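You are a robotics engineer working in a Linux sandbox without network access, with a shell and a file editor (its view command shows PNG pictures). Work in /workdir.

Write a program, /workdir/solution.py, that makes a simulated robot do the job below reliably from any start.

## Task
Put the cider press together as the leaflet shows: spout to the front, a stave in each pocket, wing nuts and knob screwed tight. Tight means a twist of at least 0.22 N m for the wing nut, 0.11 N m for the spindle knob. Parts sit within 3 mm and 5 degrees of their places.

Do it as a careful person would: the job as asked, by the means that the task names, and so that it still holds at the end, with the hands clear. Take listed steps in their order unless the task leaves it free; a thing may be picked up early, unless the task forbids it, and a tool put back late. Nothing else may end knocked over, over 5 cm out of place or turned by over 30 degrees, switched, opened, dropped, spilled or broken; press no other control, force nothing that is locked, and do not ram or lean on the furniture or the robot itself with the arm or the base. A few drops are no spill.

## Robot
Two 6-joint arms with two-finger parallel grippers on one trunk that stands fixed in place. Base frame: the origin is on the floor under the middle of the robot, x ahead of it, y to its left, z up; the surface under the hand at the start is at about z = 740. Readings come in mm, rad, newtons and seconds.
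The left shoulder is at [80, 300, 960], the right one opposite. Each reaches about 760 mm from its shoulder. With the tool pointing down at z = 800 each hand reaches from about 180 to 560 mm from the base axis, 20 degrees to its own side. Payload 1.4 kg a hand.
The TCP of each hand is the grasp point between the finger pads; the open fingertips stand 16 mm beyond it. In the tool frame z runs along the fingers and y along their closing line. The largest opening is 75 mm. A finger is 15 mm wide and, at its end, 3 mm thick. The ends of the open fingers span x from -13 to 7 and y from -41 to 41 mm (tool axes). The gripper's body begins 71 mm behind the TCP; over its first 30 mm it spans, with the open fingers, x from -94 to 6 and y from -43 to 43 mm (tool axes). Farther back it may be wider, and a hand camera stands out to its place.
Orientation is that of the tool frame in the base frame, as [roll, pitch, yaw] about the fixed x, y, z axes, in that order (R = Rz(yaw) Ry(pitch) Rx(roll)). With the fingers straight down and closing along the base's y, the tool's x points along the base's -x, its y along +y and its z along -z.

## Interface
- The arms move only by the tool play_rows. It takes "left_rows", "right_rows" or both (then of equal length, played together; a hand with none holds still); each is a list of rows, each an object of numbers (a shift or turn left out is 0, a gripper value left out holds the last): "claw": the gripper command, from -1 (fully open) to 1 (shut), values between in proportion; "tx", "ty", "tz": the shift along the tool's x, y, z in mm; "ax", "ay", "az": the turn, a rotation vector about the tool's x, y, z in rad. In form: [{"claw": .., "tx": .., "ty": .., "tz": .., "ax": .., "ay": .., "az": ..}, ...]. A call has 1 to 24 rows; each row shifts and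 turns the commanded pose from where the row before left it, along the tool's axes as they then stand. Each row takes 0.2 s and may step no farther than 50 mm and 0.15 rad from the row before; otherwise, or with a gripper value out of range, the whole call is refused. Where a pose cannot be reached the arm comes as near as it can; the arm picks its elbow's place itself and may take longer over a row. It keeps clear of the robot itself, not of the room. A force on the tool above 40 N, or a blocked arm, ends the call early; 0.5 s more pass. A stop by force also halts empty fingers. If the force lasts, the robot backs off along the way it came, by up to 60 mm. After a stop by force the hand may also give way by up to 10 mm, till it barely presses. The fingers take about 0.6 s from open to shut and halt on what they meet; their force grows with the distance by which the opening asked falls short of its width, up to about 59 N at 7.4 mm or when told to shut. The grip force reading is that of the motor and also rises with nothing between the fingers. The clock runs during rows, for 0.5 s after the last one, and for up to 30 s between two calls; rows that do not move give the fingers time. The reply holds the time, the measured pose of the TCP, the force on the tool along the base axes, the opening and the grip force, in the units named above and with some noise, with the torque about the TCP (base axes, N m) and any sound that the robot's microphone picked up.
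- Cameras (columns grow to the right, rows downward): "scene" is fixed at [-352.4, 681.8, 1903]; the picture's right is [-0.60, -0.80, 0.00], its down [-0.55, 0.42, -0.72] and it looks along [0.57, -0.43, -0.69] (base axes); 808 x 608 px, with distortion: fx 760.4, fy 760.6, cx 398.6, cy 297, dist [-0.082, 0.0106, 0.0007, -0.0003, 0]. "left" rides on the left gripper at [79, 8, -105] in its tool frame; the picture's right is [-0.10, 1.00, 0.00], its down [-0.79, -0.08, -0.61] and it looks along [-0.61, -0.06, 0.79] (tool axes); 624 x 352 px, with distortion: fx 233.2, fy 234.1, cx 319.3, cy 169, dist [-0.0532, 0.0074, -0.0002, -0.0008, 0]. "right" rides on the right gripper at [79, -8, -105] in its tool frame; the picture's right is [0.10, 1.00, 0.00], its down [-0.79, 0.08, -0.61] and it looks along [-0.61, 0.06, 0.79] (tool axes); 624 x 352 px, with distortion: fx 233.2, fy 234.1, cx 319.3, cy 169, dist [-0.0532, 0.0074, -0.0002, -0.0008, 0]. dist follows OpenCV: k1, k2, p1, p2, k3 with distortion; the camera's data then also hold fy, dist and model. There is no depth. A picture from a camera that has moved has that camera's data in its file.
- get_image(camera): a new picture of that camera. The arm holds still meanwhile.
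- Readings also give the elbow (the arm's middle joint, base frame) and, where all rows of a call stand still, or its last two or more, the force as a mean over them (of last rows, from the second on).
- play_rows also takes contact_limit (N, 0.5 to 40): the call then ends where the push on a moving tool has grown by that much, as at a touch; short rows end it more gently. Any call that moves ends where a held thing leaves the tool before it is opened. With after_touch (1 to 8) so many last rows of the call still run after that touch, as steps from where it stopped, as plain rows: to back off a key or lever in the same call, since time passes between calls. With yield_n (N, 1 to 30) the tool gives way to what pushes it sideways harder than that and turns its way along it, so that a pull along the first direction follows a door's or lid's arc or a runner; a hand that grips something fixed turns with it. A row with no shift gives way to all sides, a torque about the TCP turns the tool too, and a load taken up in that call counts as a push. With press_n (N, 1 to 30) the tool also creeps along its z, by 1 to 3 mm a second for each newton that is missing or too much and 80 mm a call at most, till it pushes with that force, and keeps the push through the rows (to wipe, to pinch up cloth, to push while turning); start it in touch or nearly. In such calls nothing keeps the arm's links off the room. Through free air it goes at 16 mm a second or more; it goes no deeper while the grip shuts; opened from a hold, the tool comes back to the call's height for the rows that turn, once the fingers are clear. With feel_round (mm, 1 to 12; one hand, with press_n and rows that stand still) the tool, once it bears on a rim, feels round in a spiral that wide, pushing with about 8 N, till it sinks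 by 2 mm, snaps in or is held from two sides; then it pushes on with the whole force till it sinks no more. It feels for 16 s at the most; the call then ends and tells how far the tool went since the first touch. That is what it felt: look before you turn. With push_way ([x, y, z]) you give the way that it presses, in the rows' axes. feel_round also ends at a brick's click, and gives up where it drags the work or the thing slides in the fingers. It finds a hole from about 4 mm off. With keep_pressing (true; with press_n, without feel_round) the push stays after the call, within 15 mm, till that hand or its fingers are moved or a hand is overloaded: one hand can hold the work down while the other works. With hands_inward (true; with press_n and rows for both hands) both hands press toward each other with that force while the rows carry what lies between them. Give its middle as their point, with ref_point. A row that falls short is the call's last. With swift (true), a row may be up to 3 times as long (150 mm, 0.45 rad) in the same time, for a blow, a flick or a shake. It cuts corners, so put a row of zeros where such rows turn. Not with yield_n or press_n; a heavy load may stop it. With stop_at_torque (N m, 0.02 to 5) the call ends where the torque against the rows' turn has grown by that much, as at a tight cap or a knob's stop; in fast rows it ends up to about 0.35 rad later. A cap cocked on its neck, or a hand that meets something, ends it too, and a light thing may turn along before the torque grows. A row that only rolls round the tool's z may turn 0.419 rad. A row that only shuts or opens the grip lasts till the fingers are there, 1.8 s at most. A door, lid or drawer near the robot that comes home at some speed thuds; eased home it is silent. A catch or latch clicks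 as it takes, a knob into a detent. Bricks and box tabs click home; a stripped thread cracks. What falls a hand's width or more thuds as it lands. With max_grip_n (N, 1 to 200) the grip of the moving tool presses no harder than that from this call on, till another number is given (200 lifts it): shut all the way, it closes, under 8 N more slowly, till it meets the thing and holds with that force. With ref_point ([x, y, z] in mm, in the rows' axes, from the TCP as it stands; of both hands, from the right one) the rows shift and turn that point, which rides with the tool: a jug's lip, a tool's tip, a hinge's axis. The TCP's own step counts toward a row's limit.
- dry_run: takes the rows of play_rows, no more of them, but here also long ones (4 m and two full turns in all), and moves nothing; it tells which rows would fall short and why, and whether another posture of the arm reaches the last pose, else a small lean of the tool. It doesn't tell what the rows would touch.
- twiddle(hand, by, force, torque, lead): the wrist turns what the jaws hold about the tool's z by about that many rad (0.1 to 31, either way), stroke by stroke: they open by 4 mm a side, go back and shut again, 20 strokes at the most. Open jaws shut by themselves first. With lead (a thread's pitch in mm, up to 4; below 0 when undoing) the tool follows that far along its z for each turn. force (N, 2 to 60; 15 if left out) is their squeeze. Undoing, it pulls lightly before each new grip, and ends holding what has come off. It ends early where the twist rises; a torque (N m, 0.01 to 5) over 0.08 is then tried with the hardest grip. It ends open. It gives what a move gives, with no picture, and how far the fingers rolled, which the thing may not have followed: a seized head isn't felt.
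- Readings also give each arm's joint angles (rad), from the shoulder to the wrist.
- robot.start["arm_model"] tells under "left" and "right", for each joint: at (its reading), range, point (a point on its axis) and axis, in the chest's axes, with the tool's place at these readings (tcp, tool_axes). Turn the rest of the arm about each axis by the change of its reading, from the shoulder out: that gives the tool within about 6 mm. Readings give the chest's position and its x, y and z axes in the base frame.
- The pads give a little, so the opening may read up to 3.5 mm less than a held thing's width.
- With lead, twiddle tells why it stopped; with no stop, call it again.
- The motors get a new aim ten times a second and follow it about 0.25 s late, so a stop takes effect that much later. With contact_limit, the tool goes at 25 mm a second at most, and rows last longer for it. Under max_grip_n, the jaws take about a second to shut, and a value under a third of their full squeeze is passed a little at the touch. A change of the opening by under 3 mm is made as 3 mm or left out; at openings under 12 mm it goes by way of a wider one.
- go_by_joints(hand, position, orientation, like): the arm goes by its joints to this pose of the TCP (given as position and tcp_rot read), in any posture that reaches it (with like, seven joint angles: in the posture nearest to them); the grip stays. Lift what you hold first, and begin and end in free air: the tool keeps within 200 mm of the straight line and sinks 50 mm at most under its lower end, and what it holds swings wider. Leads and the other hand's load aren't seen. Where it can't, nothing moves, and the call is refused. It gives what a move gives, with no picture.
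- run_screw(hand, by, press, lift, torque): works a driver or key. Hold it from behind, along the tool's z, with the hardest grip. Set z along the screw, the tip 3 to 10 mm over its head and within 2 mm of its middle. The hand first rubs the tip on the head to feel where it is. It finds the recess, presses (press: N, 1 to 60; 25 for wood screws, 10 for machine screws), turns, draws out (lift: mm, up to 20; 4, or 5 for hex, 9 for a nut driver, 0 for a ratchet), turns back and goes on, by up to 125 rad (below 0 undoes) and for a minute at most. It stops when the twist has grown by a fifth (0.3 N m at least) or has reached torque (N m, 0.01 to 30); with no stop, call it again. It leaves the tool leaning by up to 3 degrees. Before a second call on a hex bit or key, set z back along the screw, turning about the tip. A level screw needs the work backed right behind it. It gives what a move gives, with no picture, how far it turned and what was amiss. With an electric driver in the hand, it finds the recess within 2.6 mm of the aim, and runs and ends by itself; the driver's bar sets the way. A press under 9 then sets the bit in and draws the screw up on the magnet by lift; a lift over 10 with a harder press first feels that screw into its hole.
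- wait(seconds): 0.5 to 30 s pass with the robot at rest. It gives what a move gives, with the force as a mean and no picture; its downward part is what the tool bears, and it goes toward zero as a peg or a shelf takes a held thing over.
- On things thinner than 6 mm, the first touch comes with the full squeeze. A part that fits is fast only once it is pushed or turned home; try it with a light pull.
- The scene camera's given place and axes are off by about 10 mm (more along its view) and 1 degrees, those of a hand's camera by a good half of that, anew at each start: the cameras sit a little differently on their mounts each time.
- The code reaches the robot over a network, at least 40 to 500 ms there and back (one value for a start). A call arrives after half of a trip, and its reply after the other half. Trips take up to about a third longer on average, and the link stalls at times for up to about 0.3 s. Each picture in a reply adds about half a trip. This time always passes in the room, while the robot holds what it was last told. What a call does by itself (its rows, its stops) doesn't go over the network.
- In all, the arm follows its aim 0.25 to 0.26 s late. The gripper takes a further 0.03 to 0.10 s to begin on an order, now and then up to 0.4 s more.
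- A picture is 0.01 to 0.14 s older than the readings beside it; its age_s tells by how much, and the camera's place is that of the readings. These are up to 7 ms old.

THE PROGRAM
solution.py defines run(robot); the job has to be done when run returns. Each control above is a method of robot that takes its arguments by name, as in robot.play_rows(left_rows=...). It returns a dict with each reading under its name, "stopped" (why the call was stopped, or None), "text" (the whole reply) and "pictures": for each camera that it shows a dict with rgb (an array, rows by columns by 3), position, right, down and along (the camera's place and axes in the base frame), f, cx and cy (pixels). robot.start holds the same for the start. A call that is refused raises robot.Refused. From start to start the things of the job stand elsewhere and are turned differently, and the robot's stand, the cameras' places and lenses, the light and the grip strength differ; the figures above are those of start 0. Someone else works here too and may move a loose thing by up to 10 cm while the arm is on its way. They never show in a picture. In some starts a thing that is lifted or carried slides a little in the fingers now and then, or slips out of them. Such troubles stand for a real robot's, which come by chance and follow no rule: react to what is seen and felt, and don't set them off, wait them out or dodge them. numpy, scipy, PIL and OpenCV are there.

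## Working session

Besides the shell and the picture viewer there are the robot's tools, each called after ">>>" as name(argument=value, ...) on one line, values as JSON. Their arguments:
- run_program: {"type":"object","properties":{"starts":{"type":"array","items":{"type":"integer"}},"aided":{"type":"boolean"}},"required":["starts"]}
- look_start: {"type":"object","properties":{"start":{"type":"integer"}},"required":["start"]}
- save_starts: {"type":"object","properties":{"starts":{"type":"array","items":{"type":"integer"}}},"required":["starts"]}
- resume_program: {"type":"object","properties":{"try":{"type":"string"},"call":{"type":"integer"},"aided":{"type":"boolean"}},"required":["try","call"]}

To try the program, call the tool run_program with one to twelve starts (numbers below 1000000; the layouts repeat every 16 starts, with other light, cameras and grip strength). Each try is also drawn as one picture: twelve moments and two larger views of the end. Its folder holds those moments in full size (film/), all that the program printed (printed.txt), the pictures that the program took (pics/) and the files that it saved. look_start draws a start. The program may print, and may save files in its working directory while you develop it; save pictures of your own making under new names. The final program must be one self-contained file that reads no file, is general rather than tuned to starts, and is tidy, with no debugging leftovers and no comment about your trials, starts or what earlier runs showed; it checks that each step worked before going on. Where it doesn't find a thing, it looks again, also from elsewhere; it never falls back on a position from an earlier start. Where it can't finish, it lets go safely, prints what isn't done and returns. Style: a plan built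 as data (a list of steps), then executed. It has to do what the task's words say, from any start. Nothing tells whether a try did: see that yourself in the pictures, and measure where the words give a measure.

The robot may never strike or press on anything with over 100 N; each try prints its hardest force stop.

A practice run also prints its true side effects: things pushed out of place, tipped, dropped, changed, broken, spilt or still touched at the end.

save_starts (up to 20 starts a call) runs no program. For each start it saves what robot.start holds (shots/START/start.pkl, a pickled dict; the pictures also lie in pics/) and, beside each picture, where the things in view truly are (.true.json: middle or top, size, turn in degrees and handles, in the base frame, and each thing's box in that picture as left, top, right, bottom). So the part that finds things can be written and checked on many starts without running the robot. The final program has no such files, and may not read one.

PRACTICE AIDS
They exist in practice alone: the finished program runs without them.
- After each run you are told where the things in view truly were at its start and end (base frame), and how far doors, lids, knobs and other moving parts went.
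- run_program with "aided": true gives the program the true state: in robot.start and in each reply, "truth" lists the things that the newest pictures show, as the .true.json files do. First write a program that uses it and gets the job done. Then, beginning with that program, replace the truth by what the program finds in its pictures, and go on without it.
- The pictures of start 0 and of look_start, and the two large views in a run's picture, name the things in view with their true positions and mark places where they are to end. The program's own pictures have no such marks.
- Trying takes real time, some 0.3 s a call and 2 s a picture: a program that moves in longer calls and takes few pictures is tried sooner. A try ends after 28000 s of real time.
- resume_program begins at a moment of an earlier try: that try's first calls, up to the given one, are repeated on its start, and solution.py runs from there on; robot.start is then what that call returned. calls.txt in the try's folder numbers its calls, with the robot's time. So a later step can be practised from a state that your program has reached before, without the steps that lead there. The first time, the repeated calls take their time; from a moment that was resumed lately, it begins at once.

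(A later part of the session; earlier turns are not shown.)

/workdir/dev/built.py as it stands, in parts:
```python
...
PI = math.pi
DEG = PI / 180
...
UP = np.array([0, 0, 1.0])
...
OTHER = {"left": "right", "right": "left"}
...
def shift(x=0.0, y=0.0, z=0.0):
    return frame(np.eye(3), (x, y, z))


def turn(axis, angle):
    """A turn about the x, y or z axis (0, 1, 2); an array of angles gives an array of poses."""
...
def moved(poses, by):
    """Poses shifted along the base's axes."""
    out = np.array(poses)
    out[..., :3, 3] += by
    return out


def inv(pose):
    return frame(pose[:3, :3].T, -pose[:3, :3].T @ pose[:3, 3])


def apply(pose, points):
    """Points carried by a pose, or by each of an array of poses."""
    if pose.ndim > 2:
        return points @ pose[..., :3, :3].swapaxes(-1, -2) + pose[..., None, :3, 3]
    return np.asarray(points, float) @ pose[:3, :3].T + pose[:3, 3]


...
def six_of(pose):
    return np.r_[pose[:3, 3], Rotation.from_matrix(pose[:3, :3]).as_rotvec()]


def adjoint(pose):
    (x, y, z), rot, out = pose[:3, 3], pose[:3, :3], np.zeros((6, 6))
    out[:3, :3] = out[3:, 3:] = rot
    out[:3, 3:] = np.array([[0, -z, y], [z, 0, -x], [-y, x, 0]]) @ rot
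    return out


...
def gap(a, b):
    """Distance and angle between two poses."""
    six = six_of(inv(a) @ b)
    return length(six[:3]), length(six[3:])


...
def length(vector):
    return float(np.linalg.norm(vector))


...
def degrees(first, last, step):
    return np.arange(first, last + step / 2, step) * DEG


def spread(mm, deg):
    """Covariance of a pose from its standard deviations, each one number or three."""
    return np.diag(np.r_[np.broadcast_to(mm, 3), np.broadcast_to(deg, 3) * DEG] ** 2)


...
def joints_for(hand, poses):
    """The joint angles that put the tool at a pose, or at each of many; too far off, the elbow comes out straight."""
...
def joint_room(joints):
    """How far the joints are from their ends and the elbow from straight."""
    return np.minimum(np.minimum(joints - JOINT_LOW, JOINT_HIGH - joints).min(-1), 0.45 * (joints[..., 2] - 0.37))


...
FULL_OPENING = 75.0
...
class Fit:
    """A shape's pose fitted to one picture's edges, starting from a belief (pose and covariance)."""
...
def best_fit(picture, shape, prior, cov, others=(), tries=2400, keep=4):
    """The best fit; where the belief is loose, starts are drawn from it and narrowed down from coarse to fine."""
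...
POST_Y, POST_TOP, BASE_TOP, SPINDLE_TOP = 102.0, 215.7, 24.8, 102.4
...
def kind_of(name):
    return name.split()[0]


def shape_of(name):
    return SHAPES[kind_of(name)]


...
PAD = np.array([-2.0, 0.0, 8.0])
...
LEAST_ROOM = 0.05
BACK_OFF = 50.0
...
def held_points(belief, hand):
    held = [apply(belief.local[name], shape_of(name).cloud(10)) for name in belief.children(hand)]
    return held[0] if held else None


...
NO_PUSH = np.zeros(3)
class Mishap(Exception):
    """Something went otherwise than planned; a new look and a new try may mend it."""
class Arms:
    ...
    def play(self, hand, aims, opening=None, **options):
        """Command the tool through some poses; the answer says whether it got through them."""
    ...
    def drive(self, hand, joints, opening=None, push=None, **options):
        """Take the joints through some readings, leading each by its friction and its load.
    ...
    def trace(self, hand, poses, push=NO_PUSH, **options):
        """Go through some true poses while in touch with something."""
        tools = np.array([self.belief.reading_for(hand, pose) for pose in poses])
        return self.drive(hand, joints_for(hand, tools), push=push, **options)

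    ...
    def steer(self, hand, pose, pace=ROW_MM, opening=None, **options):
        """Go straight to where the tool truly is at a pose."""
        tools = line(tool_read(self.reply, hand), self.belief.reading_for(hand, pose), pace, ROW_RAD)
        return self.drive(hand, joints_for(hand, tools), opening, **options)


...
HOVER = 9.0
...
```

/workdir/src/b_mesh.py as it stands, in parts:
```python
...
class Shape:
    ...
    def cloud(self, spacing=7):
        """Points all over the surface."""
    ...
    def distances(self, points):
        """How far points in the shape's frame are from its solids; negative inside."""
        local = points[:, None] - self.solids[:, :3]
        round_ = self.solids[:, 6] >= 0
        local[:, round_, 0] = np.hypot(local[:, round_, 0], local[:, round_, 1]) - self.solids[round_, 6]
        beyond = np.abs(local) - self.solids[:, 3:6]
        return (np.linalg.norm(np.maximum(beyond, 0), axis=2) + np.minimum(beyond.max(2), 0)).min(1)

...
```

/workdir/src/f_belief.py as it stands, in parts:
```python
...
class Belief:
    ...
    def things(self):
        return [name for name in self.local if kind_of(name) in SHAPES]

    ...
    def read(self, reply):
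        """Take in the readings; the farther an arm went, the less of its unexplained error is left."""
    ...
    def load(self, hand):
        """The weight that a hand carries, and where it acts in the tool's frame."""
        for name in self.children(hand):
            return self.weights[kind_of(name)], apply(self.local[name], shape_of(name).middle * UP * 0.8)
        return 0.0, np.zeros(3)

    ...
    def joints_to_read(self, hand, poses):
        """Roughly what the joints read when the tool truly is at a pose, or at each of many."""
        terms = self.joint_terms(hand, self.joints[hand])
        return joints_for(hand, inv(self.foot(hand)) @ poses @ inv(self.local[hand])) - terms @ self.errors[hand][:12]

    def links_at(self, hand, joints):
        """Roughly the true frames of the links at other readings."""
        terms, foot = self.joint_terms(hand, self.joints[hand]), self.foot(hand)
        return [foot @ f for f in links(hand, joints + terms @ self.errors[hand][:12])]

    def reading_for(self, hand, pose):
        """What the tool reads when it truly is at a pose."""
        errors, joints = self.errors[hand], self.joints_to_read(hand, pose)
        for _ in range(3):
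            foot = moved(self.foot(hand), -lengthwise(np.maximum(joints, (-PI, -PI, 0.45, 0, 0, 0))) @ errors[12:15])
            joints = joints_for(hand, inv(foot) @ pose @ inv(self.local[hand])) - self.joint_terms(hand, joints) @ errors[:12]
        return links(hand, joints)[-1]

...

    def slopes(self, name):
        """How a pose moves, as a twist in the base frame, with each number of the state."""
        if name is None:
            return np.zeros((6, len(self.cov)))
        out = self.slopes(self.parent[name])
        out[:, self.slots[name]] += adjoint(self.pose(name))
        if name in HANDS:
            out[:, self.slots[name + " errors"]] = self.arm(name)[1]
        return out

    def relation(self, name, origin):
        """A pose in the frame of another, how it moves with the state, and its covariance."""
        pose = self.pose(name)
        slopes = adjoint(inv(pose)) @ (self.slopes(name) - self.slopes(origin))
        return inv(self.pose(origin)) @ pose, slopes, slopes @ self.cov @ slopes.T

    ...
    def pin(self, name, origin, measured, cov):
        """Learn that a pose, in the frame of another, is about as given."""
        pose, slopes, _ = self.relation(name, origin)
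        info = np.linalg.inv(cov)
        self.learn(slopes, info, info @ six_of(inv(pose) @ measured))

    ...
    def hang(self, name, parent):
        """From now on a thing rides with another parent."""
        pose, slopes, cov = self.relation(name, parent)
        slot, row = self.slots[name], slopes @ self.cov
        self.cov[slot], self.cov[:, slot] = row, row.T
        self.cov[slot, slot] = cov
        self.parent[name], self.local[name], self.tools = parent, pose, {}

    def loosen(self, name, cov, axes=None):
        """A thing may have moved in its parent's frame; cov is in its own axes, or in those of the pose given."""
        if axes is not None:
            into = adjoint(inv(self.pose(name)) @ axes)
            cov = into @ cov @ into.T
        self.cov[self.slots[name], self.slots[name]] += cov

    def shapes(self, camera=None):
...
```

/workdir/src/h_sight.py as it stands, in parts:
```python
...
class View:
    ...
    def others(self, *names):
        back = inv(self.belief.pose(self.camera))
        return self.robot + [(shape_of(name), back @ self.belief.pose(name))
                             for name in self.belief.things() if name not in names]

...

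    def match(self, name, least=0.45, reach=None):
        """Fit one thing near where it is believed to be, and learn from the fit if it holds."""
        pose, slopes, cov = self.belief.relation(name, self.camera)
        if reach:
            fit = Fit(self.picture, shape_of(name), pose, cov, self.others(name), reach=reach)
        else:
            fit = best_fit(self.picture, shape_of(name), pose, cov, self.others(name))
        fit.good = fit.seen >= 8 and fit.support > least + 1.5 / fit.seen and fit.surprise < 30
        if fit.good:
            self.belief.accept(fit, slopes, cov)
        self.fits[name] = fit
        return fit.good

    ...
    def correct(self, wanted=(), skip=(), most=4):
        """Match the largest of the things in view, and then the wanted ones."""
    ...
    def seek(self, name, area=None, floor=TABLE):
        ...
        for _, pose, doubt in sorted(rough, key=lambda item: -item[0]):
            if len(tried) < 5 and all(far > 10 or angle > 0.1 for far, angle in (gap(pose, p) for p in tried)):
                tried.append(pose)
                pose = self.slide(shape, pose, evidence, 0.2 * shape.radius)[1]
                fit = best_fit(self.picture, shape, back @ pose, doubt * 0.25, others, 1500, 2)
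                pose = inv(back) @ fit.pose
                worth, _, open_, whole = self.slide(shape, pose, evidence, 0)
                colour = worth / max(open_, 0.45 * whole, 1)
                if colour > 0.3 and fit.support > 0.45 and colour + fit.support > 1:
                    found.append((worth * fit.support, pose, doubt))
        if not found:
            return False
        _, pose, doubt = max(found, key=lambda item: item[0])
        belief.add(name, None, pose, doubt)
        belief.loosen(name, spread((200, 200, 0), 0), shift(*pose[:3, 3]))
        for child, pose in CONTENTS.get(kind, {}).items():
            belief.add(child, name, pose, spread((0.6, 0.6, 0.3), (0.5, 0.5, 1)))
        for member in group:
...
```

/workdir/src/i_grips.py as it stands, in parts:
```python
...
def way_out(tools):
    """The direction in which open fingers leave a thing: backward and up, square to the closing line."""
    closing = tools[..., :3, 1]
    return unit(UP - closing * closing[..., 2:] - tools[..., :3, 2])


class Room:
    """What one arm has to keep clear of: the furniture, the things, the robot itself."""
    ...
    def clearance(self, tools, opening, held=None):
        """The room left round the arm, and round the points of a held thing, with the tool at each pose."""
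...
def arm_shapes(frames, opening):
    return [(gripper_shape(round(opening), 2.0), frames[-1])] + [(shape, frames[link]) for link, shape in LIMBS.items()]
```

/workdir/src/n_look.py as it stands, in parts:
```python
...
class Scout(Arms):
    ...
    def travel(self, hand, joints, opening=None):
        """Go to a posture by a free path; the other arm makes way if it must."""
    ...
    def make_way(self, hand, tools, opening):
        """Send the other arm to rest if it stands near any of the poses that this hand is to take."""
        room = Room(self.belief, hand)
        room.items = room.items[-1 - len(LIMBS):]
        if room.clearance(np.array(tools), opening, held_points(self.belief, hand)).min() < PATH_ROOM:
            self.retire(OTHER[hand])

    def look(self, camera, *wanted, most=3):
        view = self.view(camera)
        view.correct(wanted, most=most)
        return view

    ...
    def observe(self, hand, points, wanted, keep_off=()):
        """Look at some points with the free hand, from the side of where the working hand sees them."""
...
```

View /workdir/view/a.png

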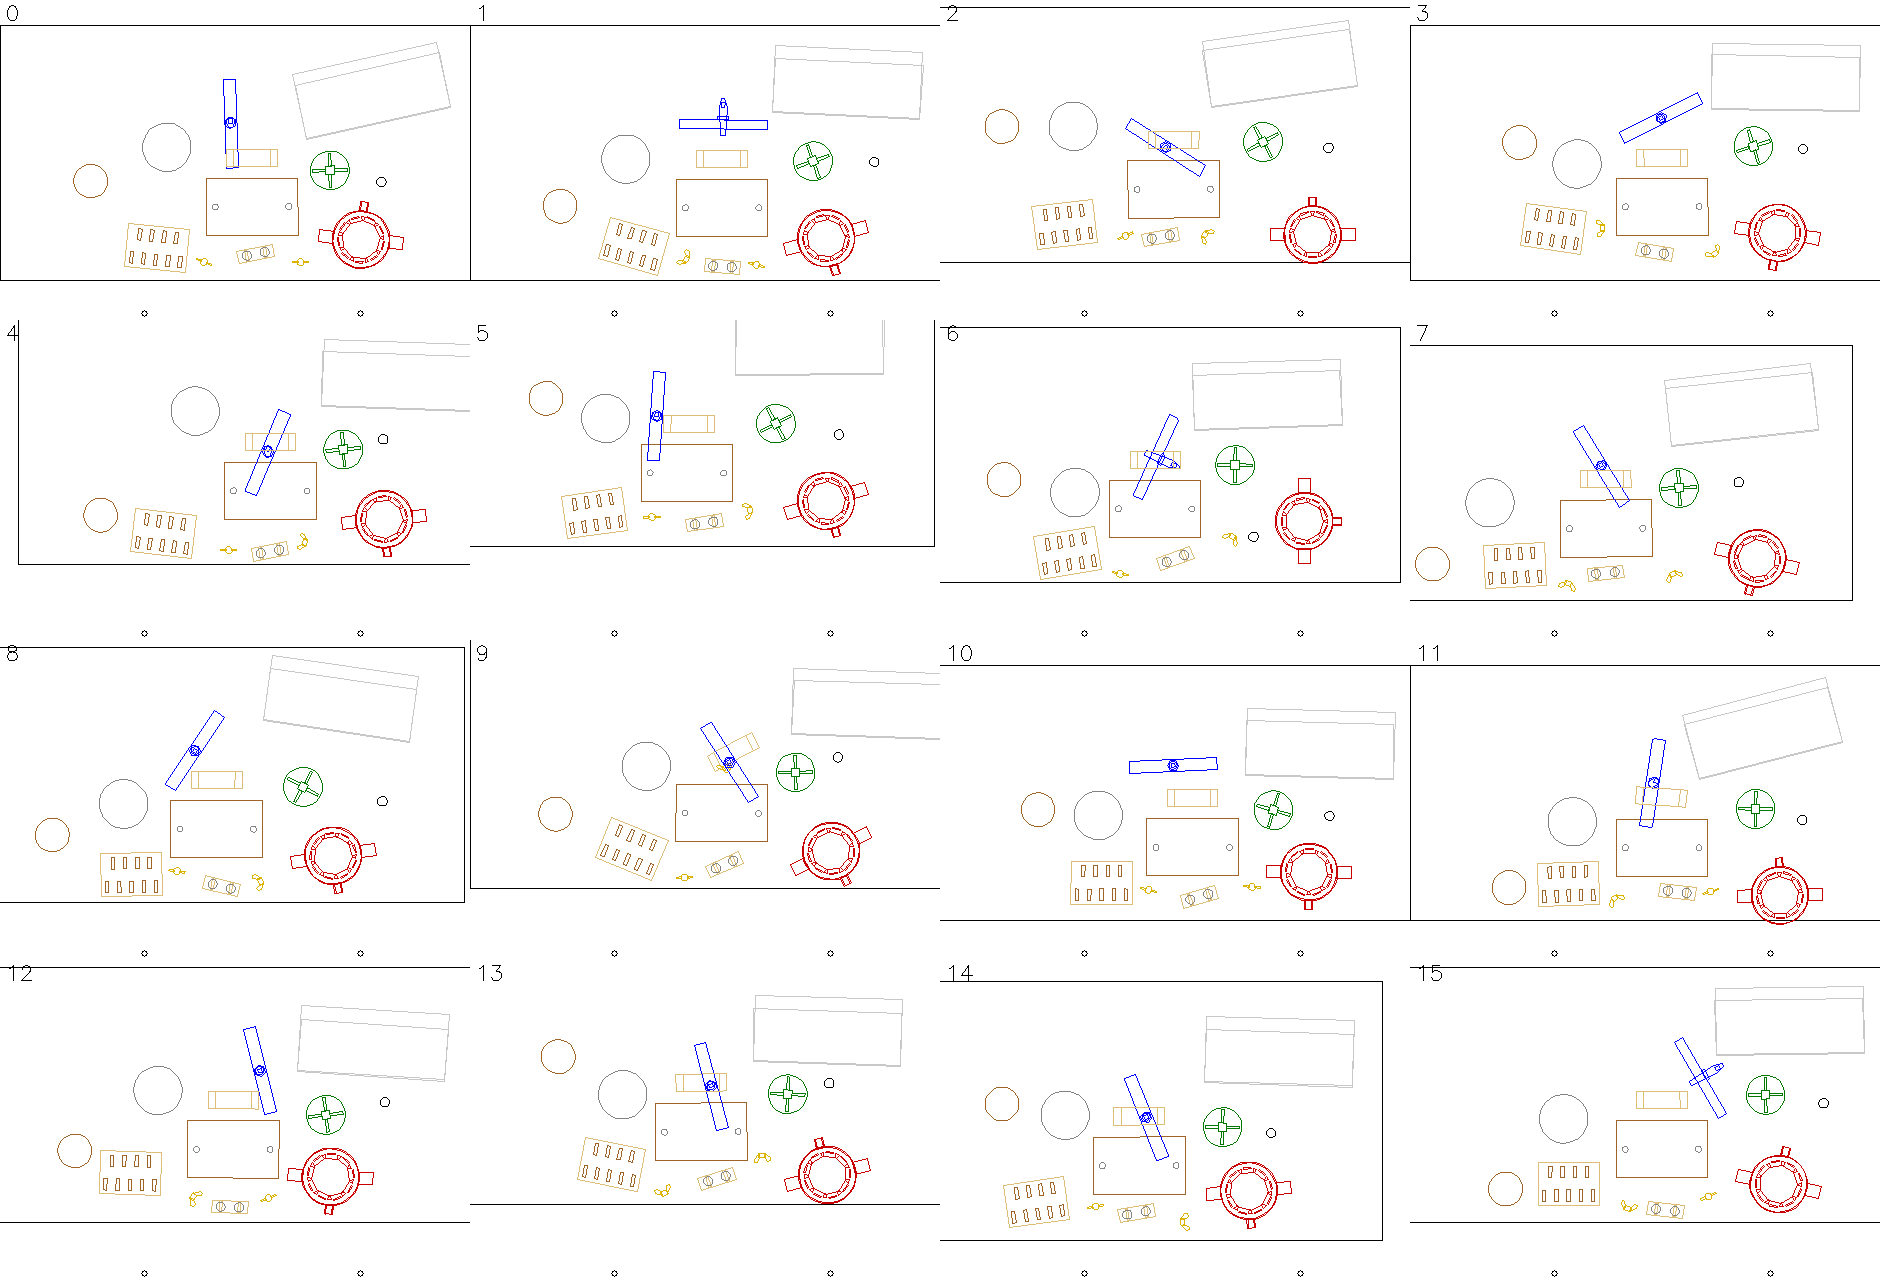

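```bash
cd /workdir; cp -r src /tmp/src_034; python - <<'E'
def sub(p,a,b,n=1):
    s=open(p).read();assert s.count(a)>=1,(p,a);open(p,'w').write(s.replace(a,b) if n==0 else s.replace(a,b,n))
sub('src/h_sight.py','''    def match(self, name, least=0.45, reach=None):
        """Fit one thing near where it is believed to be, and learn from the fit if it holds."""
        pose, slopes, cov = self.belief.relation(name, self.camera)
        if reach:
            fit = Fit(self.picture, shape_of(name), pose, cov, self.others(name), reach=reach)
        else:
            fit = best_fit(self.picture, shape_of(name), pose, cov, self.others(name))
        fit.good = fit.seen >= 8 and fit.support > least + 1.5 / fit.seen and fit.surprise < 30
        if fit.good:
''','''    def match(self, name, least=0.45, reach=None, slack=None):
        """Fit one thing near where it is believed to be, and learn from the fit if it holds.

        Slack is the covariance of a shift that the thing may or may not have had; it is taken on if it fits better.
        """
        pose, slopes, cov = self.belief.relation(name, self.camera)

        def fitted(doubt):
            given = self.picture, shape_of(name), pose, doubt, self.others(name)
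            fit = Fit(*given, reach=reach) if reach else best_fit(*given)
            fit.good = fit.seen >= 8 and fit.support > least + 1.5 / fit.seen and fit.surprise < 30
            return fit

        fit = fitted(cov)
        if slack is not None:
            loose = fitted(cov + slack)
            if loose.good and loose.support > (fit.support + 0.05 + 4 / loose.seen if fit.good else least + 0.1):
                self.belief.loosen(name, slack)
                fit, cov = loose, cov + slack
        if fit.good:
''')
sub('src/h_sight.py','''                if colour > 0.3 and fit.support > 0.45 and colour + fit.support > 1:
''','''                if colour > 0.3 and fit.support > 0.45 and colour + fit.support > 1 and not belief.clashes(name, pose):
''')
sub('src/f_belief.py','''    def loosen(self, name, cov, axes=None):
        """A thing may have moved in its parent's frame; cov is in its own axes, or in those of the pose given."""
        if axes is not None:
            into = adjoint(inv(self.pose(name)) @ axes)
            cov = into @ cov @ into.T
        self.cov[self.slots[name], self.slots[name]] += cov
''','''    def own_axes(self, name, cov, axes):
        """A covariance given in the axes of some pose, in those of a thing."""
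        into = adjoint(inv(self.pose(name)) @ axes)
        return into @ cov @ into.T

    def loosen(self, name, cov, axes=None):
        """A thing may have moved in its parent's frame; cov is in its own axes, or in those of the pose given."""
        self.cov[self.slots[name], self.slots[name]] += cov if axes is None else self.own_axes(name, cov, axes)

    def clashes(self, name, pose):
        """Whether a thing at a pose would lie deep in another."""
        points = apply(pose, shape_of(name).cloud())
        return any((shape_of(other).distances(apply(inv(self.pose(other)), points)) < -3).mean() > 0.15
                   for other in self.things() if other != name)
''')
E
cat > src/o_handle.py <<'E'
# ---------------------------------------------------------------- taking and putting

# Where a held thing may wait beside or above the height from which it comes down.
STANDOFFS = np.array([(r * math.cos(a), r * math.sin(a), z) for z in (16, 8, 0)
                      for r, a in ((0, 0), *((20, a) for a in degrees(0, 330, 30)))])
# How a thing may have been nudged where it lies, and how it may have slid between the pads.
NUDGED, SLID = spread((9, 9, 1), (1, 1, 9)), spread((5, 0.3, 5), (3, 12, 3))


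def mating_points(name):
    """Where a thing first meets its place."""
    height = {"pan": 12.0, "yoke": 18.0}.get(kind_of(name))
    return np.array([(0, y, height) for y in (-POST_Y, POST_Y)] if height else [(0, 0, 0.0)])


def points_round(pose, name):
    """Points that an onlooker should see of a thing at a pose and of what it goes onto or into."""
    around = [(r * math.cos(a), r * math.sin(a), z) for r, z in ((20, 4), (20, -9)) for a in degrees(0, 300, 60)]
    return apply(pose, (mating_points(name)[:, None] + around).reshape(-1, 3))


class Handler(Scout):
    """Arms that take things and put them in their places."""

    def __init__(self, robot):
        super().__init__(robot)
        self.grips = {}

    def holds(self, hand):
        return abs(self.belief.opening[hand] + 1.5 - self.grips[hand].width) < 3

    def fetch(self, name, hand, grip, rise):
        """Take a thing, checking by eye where it lies and by the opening that it is held."""
        belief = self.belief

        def tool(far=0.0):
            pose = belief.pose(name) @ grip.pose
            return moved(pose, far * way_out(pose))

        planned = tool()
        self.make_way(hand, [planned, tool(BACK_OFF)], grip.opening)
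        self.travel(hand, belief.joints_to_read(hand, tool(BACK_OFF)), grip.opening)
        for far in (22, 0):
            belief.loosen(name, spread(0.5, 0.5))
            view = self.look(hand, skip=[name])
            if not view.match(name, slack=belief.own_axes(name, NUDGED, shift(*belief.middle(name))) if far else None):
                raise Mishap(f"the {name} is not where it was")
            if np.greater(gap(planned, tool()), (10, 0.2)).any():
                raise Mishap(f"the {name} has moved")
            self.steer(hand, tool(far), 12)
        for _ in range(2):
            if gap(belief.pose(hand), tool())[0] > 1.5:
                self.steer(hand, tool())
        self.play(hand, [self.aim[hand]], 0)
        self.grips[hand] = grip
        if not self.holds(hand):
            raise Mishap(f"the fingers closed to {belief.opening[hand]} mm on the {name}")
        belief.hang(name, hand)
        belief.loosen(name, spread((0.7, 3, 0.7), (3, 1.5, 3)), belief.pose(hand) @ shift(*PAD))
        if grip.square:
            into = adjoint(grip.pose @ shift(*PAD))
            square = spread((50, 0.3, 50), (grip.square, 50, grip.square))
            belief.pin(name, hand, inv(grip.pose), into @ square @ into.T)
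        self.steer(hand, moved(belief.pose(hand), rise * UP), 8)
        self.check_hold(name)

    def check_hold(self, name, *others):
        """See how a thing sits in the fingers; the answer is how far it has turned in them."""
        belief, hand = self.belief, self.belief.parent[name]
        if not self.holds(hand):
            raise Mishap(f"the {name} has left the fingers")
        before, pads = belief.local[name], belief.pose(hand) @ shift(*PAD)
        belief.loosen(name, spread((0.5, 0.05, 0.5), (0.1, 1, 0.1)), pads)
        view = self.view(hand)
        view.match(name, slack=belief.own_axes(name, SLID, pads))
        view.correct(others, skip=[name], most=2)
        return gap(before, belief.local[name])[1]

    def tool_for(self, name, place, height=0.0):
        """The tool's pose with which the held thing is that far above its place."""
        return moved(self.belief.pose(place.parent) @ place.pose @ inv(self.belief.local[name]), height * UP)

    def off(self, name, place):
        """How a thing is off its place, in the axes of that place."""
        return six_of(inv(self.belief.pose(place.parent) @ place.pose) @ self.belief.pose(name))

    def put(self, name, place):
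        belief, hand = self.belief, self.belief.parent[name]
        width = self.grips[hand].width
        self.make_way(hand, [self.tool_for(name, place, height) for height in (0, place.rise)], width)
        tools = np.array([moved(self.tool_for(name, place, place.rise), way) for way in STANDOFFS])
        joints = belief.joints_to_read(hand, tools)
        worth = np.minimum(Room(belief, hand).clearance(tools, width, held_points(belief, hand)), 12)
        worth += 300 * np.minimum(joint_room(joints) - LEAST_ROOM, 0)
        worth += STANDOFFS[:, 2] / 8 - np.hypot(*STANDOFFS.T[:2]) / 6
        self.travel(hand, joints[worth.argmax()])
        if self.check_hold(name) > 6 * DEG and self.grips[hand].firm:
            raise Mishap(f"the {name} has turned in the fingers")
        if place.twist:
            self.start_thread(name, place)
        elif place.final:
            self.insert(name, place)
            self.lower(name, place)
        else:
            self.steer(hand, self.tool_for(name, place, 5), 14, push=NO_PUSH)
        if not place.drop:
            self.steer(hand, self.tool_for(name, place, -1), 4, push=-belief.load(hand)[0] * UP)
        self.let_go(name, place)

    def doubt(self, name, place):
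        """How unsure it is where a thing's holes or foot are beside what they go onto or into."""
        cov = self.belief.relation(name, place.parent)[2]
        intos = [adjoint(shift(*-point))[:2] for point in mating_points(name)]
        return math.sqrt(max(np.linalg.eigvalsh(into @ cov @ into.T)[-1] for into in intos))

    def align(self, name, place, height, careful):
        """Bring a thing to a height above its place, by the hand's own camera and if need be by the other's."""
        belief, hand = self.belief, self.belief.parent[name]
        self.steer(hand, self.tool_for(name, place, height + 3))
        self.check_hold(name, place.parent)
        if careful or self.doubt(name, place) > 0.5:
            low = belief.links_at(hand, belief.joints_to_read(hand, self.tool_for(name, place)))
            self.observe(OTHER[hand], points_round(belief.pose(name), name), (place.parent, name),
                         arm_shapes(low, FULL_OPENING / 2))
        for _ in range(3):
            self.steer(hand, self.tool_for(name, place, height))
            if length(self.off(name, place)[:2]) < 1.2:
                break

    def insert(self, name, place):
        """Get a thing started in or on its place: straight in, else feeling round with a light touch."""
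        hand, entry = self.belief.parent[name], place.rise - HOVER
        for attempt in range(4):
            self.align(name, place, entry + 3, attempt > 0)
            self.steer(hand, self.tool_for(name, place, entry - 6), 1.5, push=NO_PUSH)
            for radius in (2.5, 4.5):
                if self.off(name, place)[2] < entry - 3:
                    return
                self.feel_round(name, place, entry - 1, radius)
            if self.off(name, place)[2] < entry - 3:
                return
            self.steer(hand, self.tool_for(name, place, place.rise), push=NO_PUSH)
        raise Mishap(f"the {name} does not go in")

    def lower(self, name, place):
        """Take a started thing down in stages, working it free where it catches."""
        hand, radii = self.belief.parent[name], [2, 3, 4, 5, 3, 5]
        while (height := self.off(name, place)[2]) > 3:
            goal = max(height - (35 if height > 45 else 14), 0)
            self.steer(hand, self.tool_for(name, place, goal), 8 if height > 45 else 3, push=NO_PUSH)
            while (height := self.off(name, place)[2]) > goal + 3:
                if not radii:
                    raise Mishap(f"the {name} sticks {height:.0f} mm above its place")
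                self.feel_round(name, place, height - 1, radii.pop(0))
                self.steer(hand, self.tool_for(name, place, goal), 3, push=NO_PUSH)

    def feel_round(self, name, place, height, radius):
        """Slide a thing round in a spiral under a light push, turning it to and fro, and then try it deeper."""
        belief, hand = self.belief, self.belief.parent[name]
        part = np.linspace(0, 1, 22)
        ways = np.c_[np.cos(part * 6 * PI), np.sin(part * 6 * PI), 0 * part] * (0.2 + 0.8 * part[:, None]) * radius
        yaws = np.sin(part * 4 * PI) * part * min(radius / shape_of(name).radius, 0.07)
        middle, axis = belief.reading_for(hand, self.tool_for(name, place, height)), belief.local[name]
        tools = [moved(middle @ axis @ turn(2, yaw) @ inv(axis), way) for way, yaw in zip(ways, yaws)]
        self.drive(hand, joints_for(hand, np.array([*tools, middle, moved(middle, -4 * UP)])), push=-0.8 * UP)

    def start_thread(self, name, place):
        """Press a nut or knob on its thread and turn it, till a light pull no longer lifts it."""
        hand = self.belief.parent[name]
        turned = [place._replace(pose=place.pose @ turn(2, -angle)) for angle in np.linspace(0, place.twist, 10)]
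        for attempt in range(6):
            self.align(name, place, place.rise - HOVER + 3, attempt > 0)
            self.steer(hand, self.tool_for(name, place), 1.5, push=-1.5 * UP)
            if attempt:
                self.feel_round(name, place, 0, 1.5 + 0.5 * attempt)
            self.trace(hand, [self.tool_for(name, each) for each in turned], -2.5 * UP)
            low = self.belief.pose(hand)
            self.steer(hand, moved(low, 8 * UP), 2, push=NO_PUSH)
            if self.belief.pose(hand)[2, 3] - low[2, 3] < 4.5:
                self.steer(hand, low, push=NO_PUSH)
                return
        raise Mishap(f"the {name} does not catch its thread")

    def let_go(self, name, place):
        """Open the fingers, draw back, and see where the thing has come to rest."""
        belief, hand = self.belief, self.belief.parent[name]
        belief.hang(name, place.parent)
        self.steer(hand, belief.pose(hand), opening=self.grips.pop(hand).opening, push=NO_PUSH)
        if not place.twist:
            belief.local[name] = shift(z=-place.drop) @ belief.local[name]
        belief.loosen(name, spread(1.5, 2))
        self.back_off(hand)
        if not self.look(hand, skip=[name]).match(name, slack=spread(5, 6)):
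            self.inspect(name)

    def back_off(self, hand):
        tool = self.belief.pose(hand)
        self.steer(hand, moved(tool, BACK_OFF * way_out(tool)), 15)
E
python - <<'E'
def sub(p,a,b,n=1):
    s=open(p).read();assert s.count(a)>=1,(p,a);open(p,'w').write(s.replace(a,b) if n==0 else s.replace(a,b,n))
sub('/workdir/src/f_belief.py','''    def slopes(self, name):''','''    def middle(self, name):
        return apply(self.pose(name), shape_of(name).middle)

    def slopes(self, name):''')
sub('/workdir/src/n_look.py','''    def look(self, camera, *wanted, most=3):
        view = self.view(camera)
        view.correct(wanted, most=most)
''','''    def look(self, camera, *wanted, skip=(), most=3):
        view = self.view(camera)
        view.correct(wanted, skip, most)
''')
E
sed -n 1,60p src/b_mesh.py; cat src/g_colour.py; cat dev/build.py
```

```text
# ---------------------------------------------------------------- meshes


def prism(outline, low, high, stuff, pose=None):
    """A convex outline, counter-clockwise, drawn up from low to high."""
    n = len(outline)
    points = np.array([(x, y, z) for z in (low, high) for x, y in outline], float)
    faces = [list(range(n))[::-1], list(range(n, 2 * n))]
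    faces += [[i, (i + 1) % n, n + (i + 1) % n, n + i] for i in range(n)]
    return (points if pose is None else apply(pose, points)), faces, stuff


def block(xs, ys, zs, stuff, pose=None):
    return prism([(xs[0], ys[0]), (xs[1], ys[0]), (xs[1], ys[1]), (xs[0], ys[1])], *zs, stuff, pose)


def lathe(profile, stuff, pose=None, n=32, hollow=False, notch=0.0):
    """A profile of (radius, z), from the foot up the outside, spun about z.

    A hollow one's profile is a closed loop; a notch leaves twice that angle open toward -x.
    """
    angles = np.linspace(-PI + notch, PI - notch, n, endpoint=notch > 0)
    points = np.array([(r * math.cos(a), r * math.sin(a), z) for r, z in profile for a in angles])
    m = len(profile)
    faces = [[k * n + i, k * n + (i + 1) % n, (k + 1) % m * n + (i + 1) % n, (k + 1) % m * n + i]
             for k in range(m if hollow else m - 1) for i in range(n - 1 if notch else n)]
    if not hollow:
        faces += [list(range(n))[::-1], list(range((m - 1) * n, m * n))]
    if notch:
        faces += [[k * n for k in range(m)], [k * n + n - 1 for k in range(m)][::-1]]
    return (points if pose is None else apply(pose, points)), faces, stuff


def tube(inner, outer, low, high, stuff, pose=None, n=32, notch=0.0):
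    return lathe([(inner, low), (outer, low), (outer, high), (inner, high)], stuff, pose, n, True, notch)


def polygon(sides, apothem, yaw=0.0):
    radius = apothem / math.cos(PI / sides)
    return [(radius * math.cos(a), radius * math.sin(a)) for a in yaw + (np.arange(sides) + 0.5) * 2 * PI / sides]


def circle(radius, pose, n=20):
    """The rim of a hole, as pairs of points."""
    rim = apply(pose, [(x, y, 0) for x, y in polygon(n, radius * (1 + math.cos(PI / n)) / 2)])
    return list(zip(rim, np.roll(rim, -1, 0)))


def box(xs, ys, zs):
    """A solid for clearances: its middle, its half sizes and no radius."""
    return np.r_[np.mean([xs, ys, zs], 1), np.ptp([xs, ys, zs], axis=1) / 2, -1]


def ring(inner, outer, low, high, y=0.0):
    """An upright ring as a solid: its middle, its half sizes and its mean radius.  Inner 0 makes it a rod."""
    radius = (inner + outer) / 2 if inner else 0.0
    return np.array([0, y, (low + high) / 2, outer - radius, np.inf, (high - low) / 2, radius])


class Shape:
# ---------------------------------------------------------------- colours

# Each stuff's tints beside those of the table top: their mean, their scatter and their correlations.
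COLOURS = {
    "table": ((-0.0, -0.0, 0.0), (0.01, 0.012, 0.11), (-0.06, -0.21, 0.21)),
    "paper": ((-0.023, 0.094, 0.226), (0.027, 0.027, 0.178), (-0.69, -0.52, 0.63)),
    "red": ((0.88, 0.043, -1.296), (0.224, 0.043, 0.509), (-0.18, -0.76, 0.24)),
    "green": ((-0.3, -0.121, -0.729), (0.071, 0.035, 0.166), (0.51, 0.11, 0.42)),
    "oak": ((0.245, -0.292, -0.451), (0.045, 0.064, 0.25), (-0.78, -0.52, 0.53)),
    "pine": ((0.126, -0.189, -0.335), (0.03, 0.044, 0.278), (-0.77, -0.54, 0.37)),
    "brass": ((0.162, -0.518, -0.469), (0.057, 0.217, 0.254), (-0.86, -0.66, 0.57)),
    "steel": ((-0.034, 0.083, -0.143), (0.028, 0.048, 0.246), (-0.82, -0.61, 0.78)),
    "black": ((-0.015, 0.065, -1.141), (0.026, 0.063, 0.241), (-0.7, -0.21, 0.14))}
STUFFS = tuple(COLOURS)
ALIKE = {"oak": ("pine", 0.4), "pine": ("oak", 0.4), "steel": ("paper", 0.7), "paper": ("steel", 0.7),
         "brass": ("pine", 0.3), "black": ("steel", 0.3)}


def tints(rgb):
    """Red and blue against green, and brightness, as logarithms."""
    logs = np.log(np.asarray(rgb, np.float32) + 8)
    return np.stack([logs[..., 0] - logs[..., 1], logs[..., 2] - logs[..., 1], logs[..., 1]], -1)


def stuff_chances(tint):
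    """For each stuff, how likely each pixel shows it."""
    like = {}
    for name, (mean, scatter, (a, b, c)) in COLOURS.items():
        root = np.linalg.cholesky(np.array([[1, a, b], [a, 1, c], [b, c, 1]]) * np.outer(scatter, scatter))
        white = np.linalg.inv(root)
        far = cv2.transform(cv2.transform(tint, np.c_[white, -white @ mean]) ** 2, np.ones((1, 3)))
        like[name] = (1 + far / 4) ** -3.5 / float(np.linalg.det(root))
    total = sum(like.values())
    return np.array([(like[name] + (like[ALIKE[name][0]] * ALIKE[name][1] if name in ALIKE else 0)) / total
                     for name in STUFFS])


def paint(picture, items, corner=(0, 0), size=None):
    """What shapes, each with its pose in the camera's frame, put into each pixel: a stuff's number, or -1."""
    canvas, faces = np.full((picture.size if size is None else size)[::-1], -1, np.int16), []
    for shape, pose in items:
        points, eye = apply(pose, shape.points), inv(pose)[:3, 3]
        pixels = np.rint((picture.project(points) - corner) * 8).astype(np.int32)
        sights = eye - shape.face_middles
        far = np.linalg.norm(sights, axis=1)
        faces += [(far[k], pixels[shape.faces[k]], STUFFS.index(shape.stuffs[k]))
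                  for k in np.flatnonzero((sights * shape.face_normals).sum(1) > 0)
                  if points[shape.faces[k], 2].min() > 5]
    for _, corners, stuff in sorted(faces, key=lambda face: -face[0]):
        cv2.fillConvexPoly(canvas, corners, stuff, cv2.LINE_8, 3)
    return canvas
import glob,sys
def build(out='/workdir/dev/built.py'):
    parts=[open(f).read().strip('\n') for f in sorted(glob.glob('/workdir/src/*.py'))]
    open(out,'w').write('\n\n\n'.join(parts)+'\n')
if __name__=='__main__': build(*sys.argv[1:])
```

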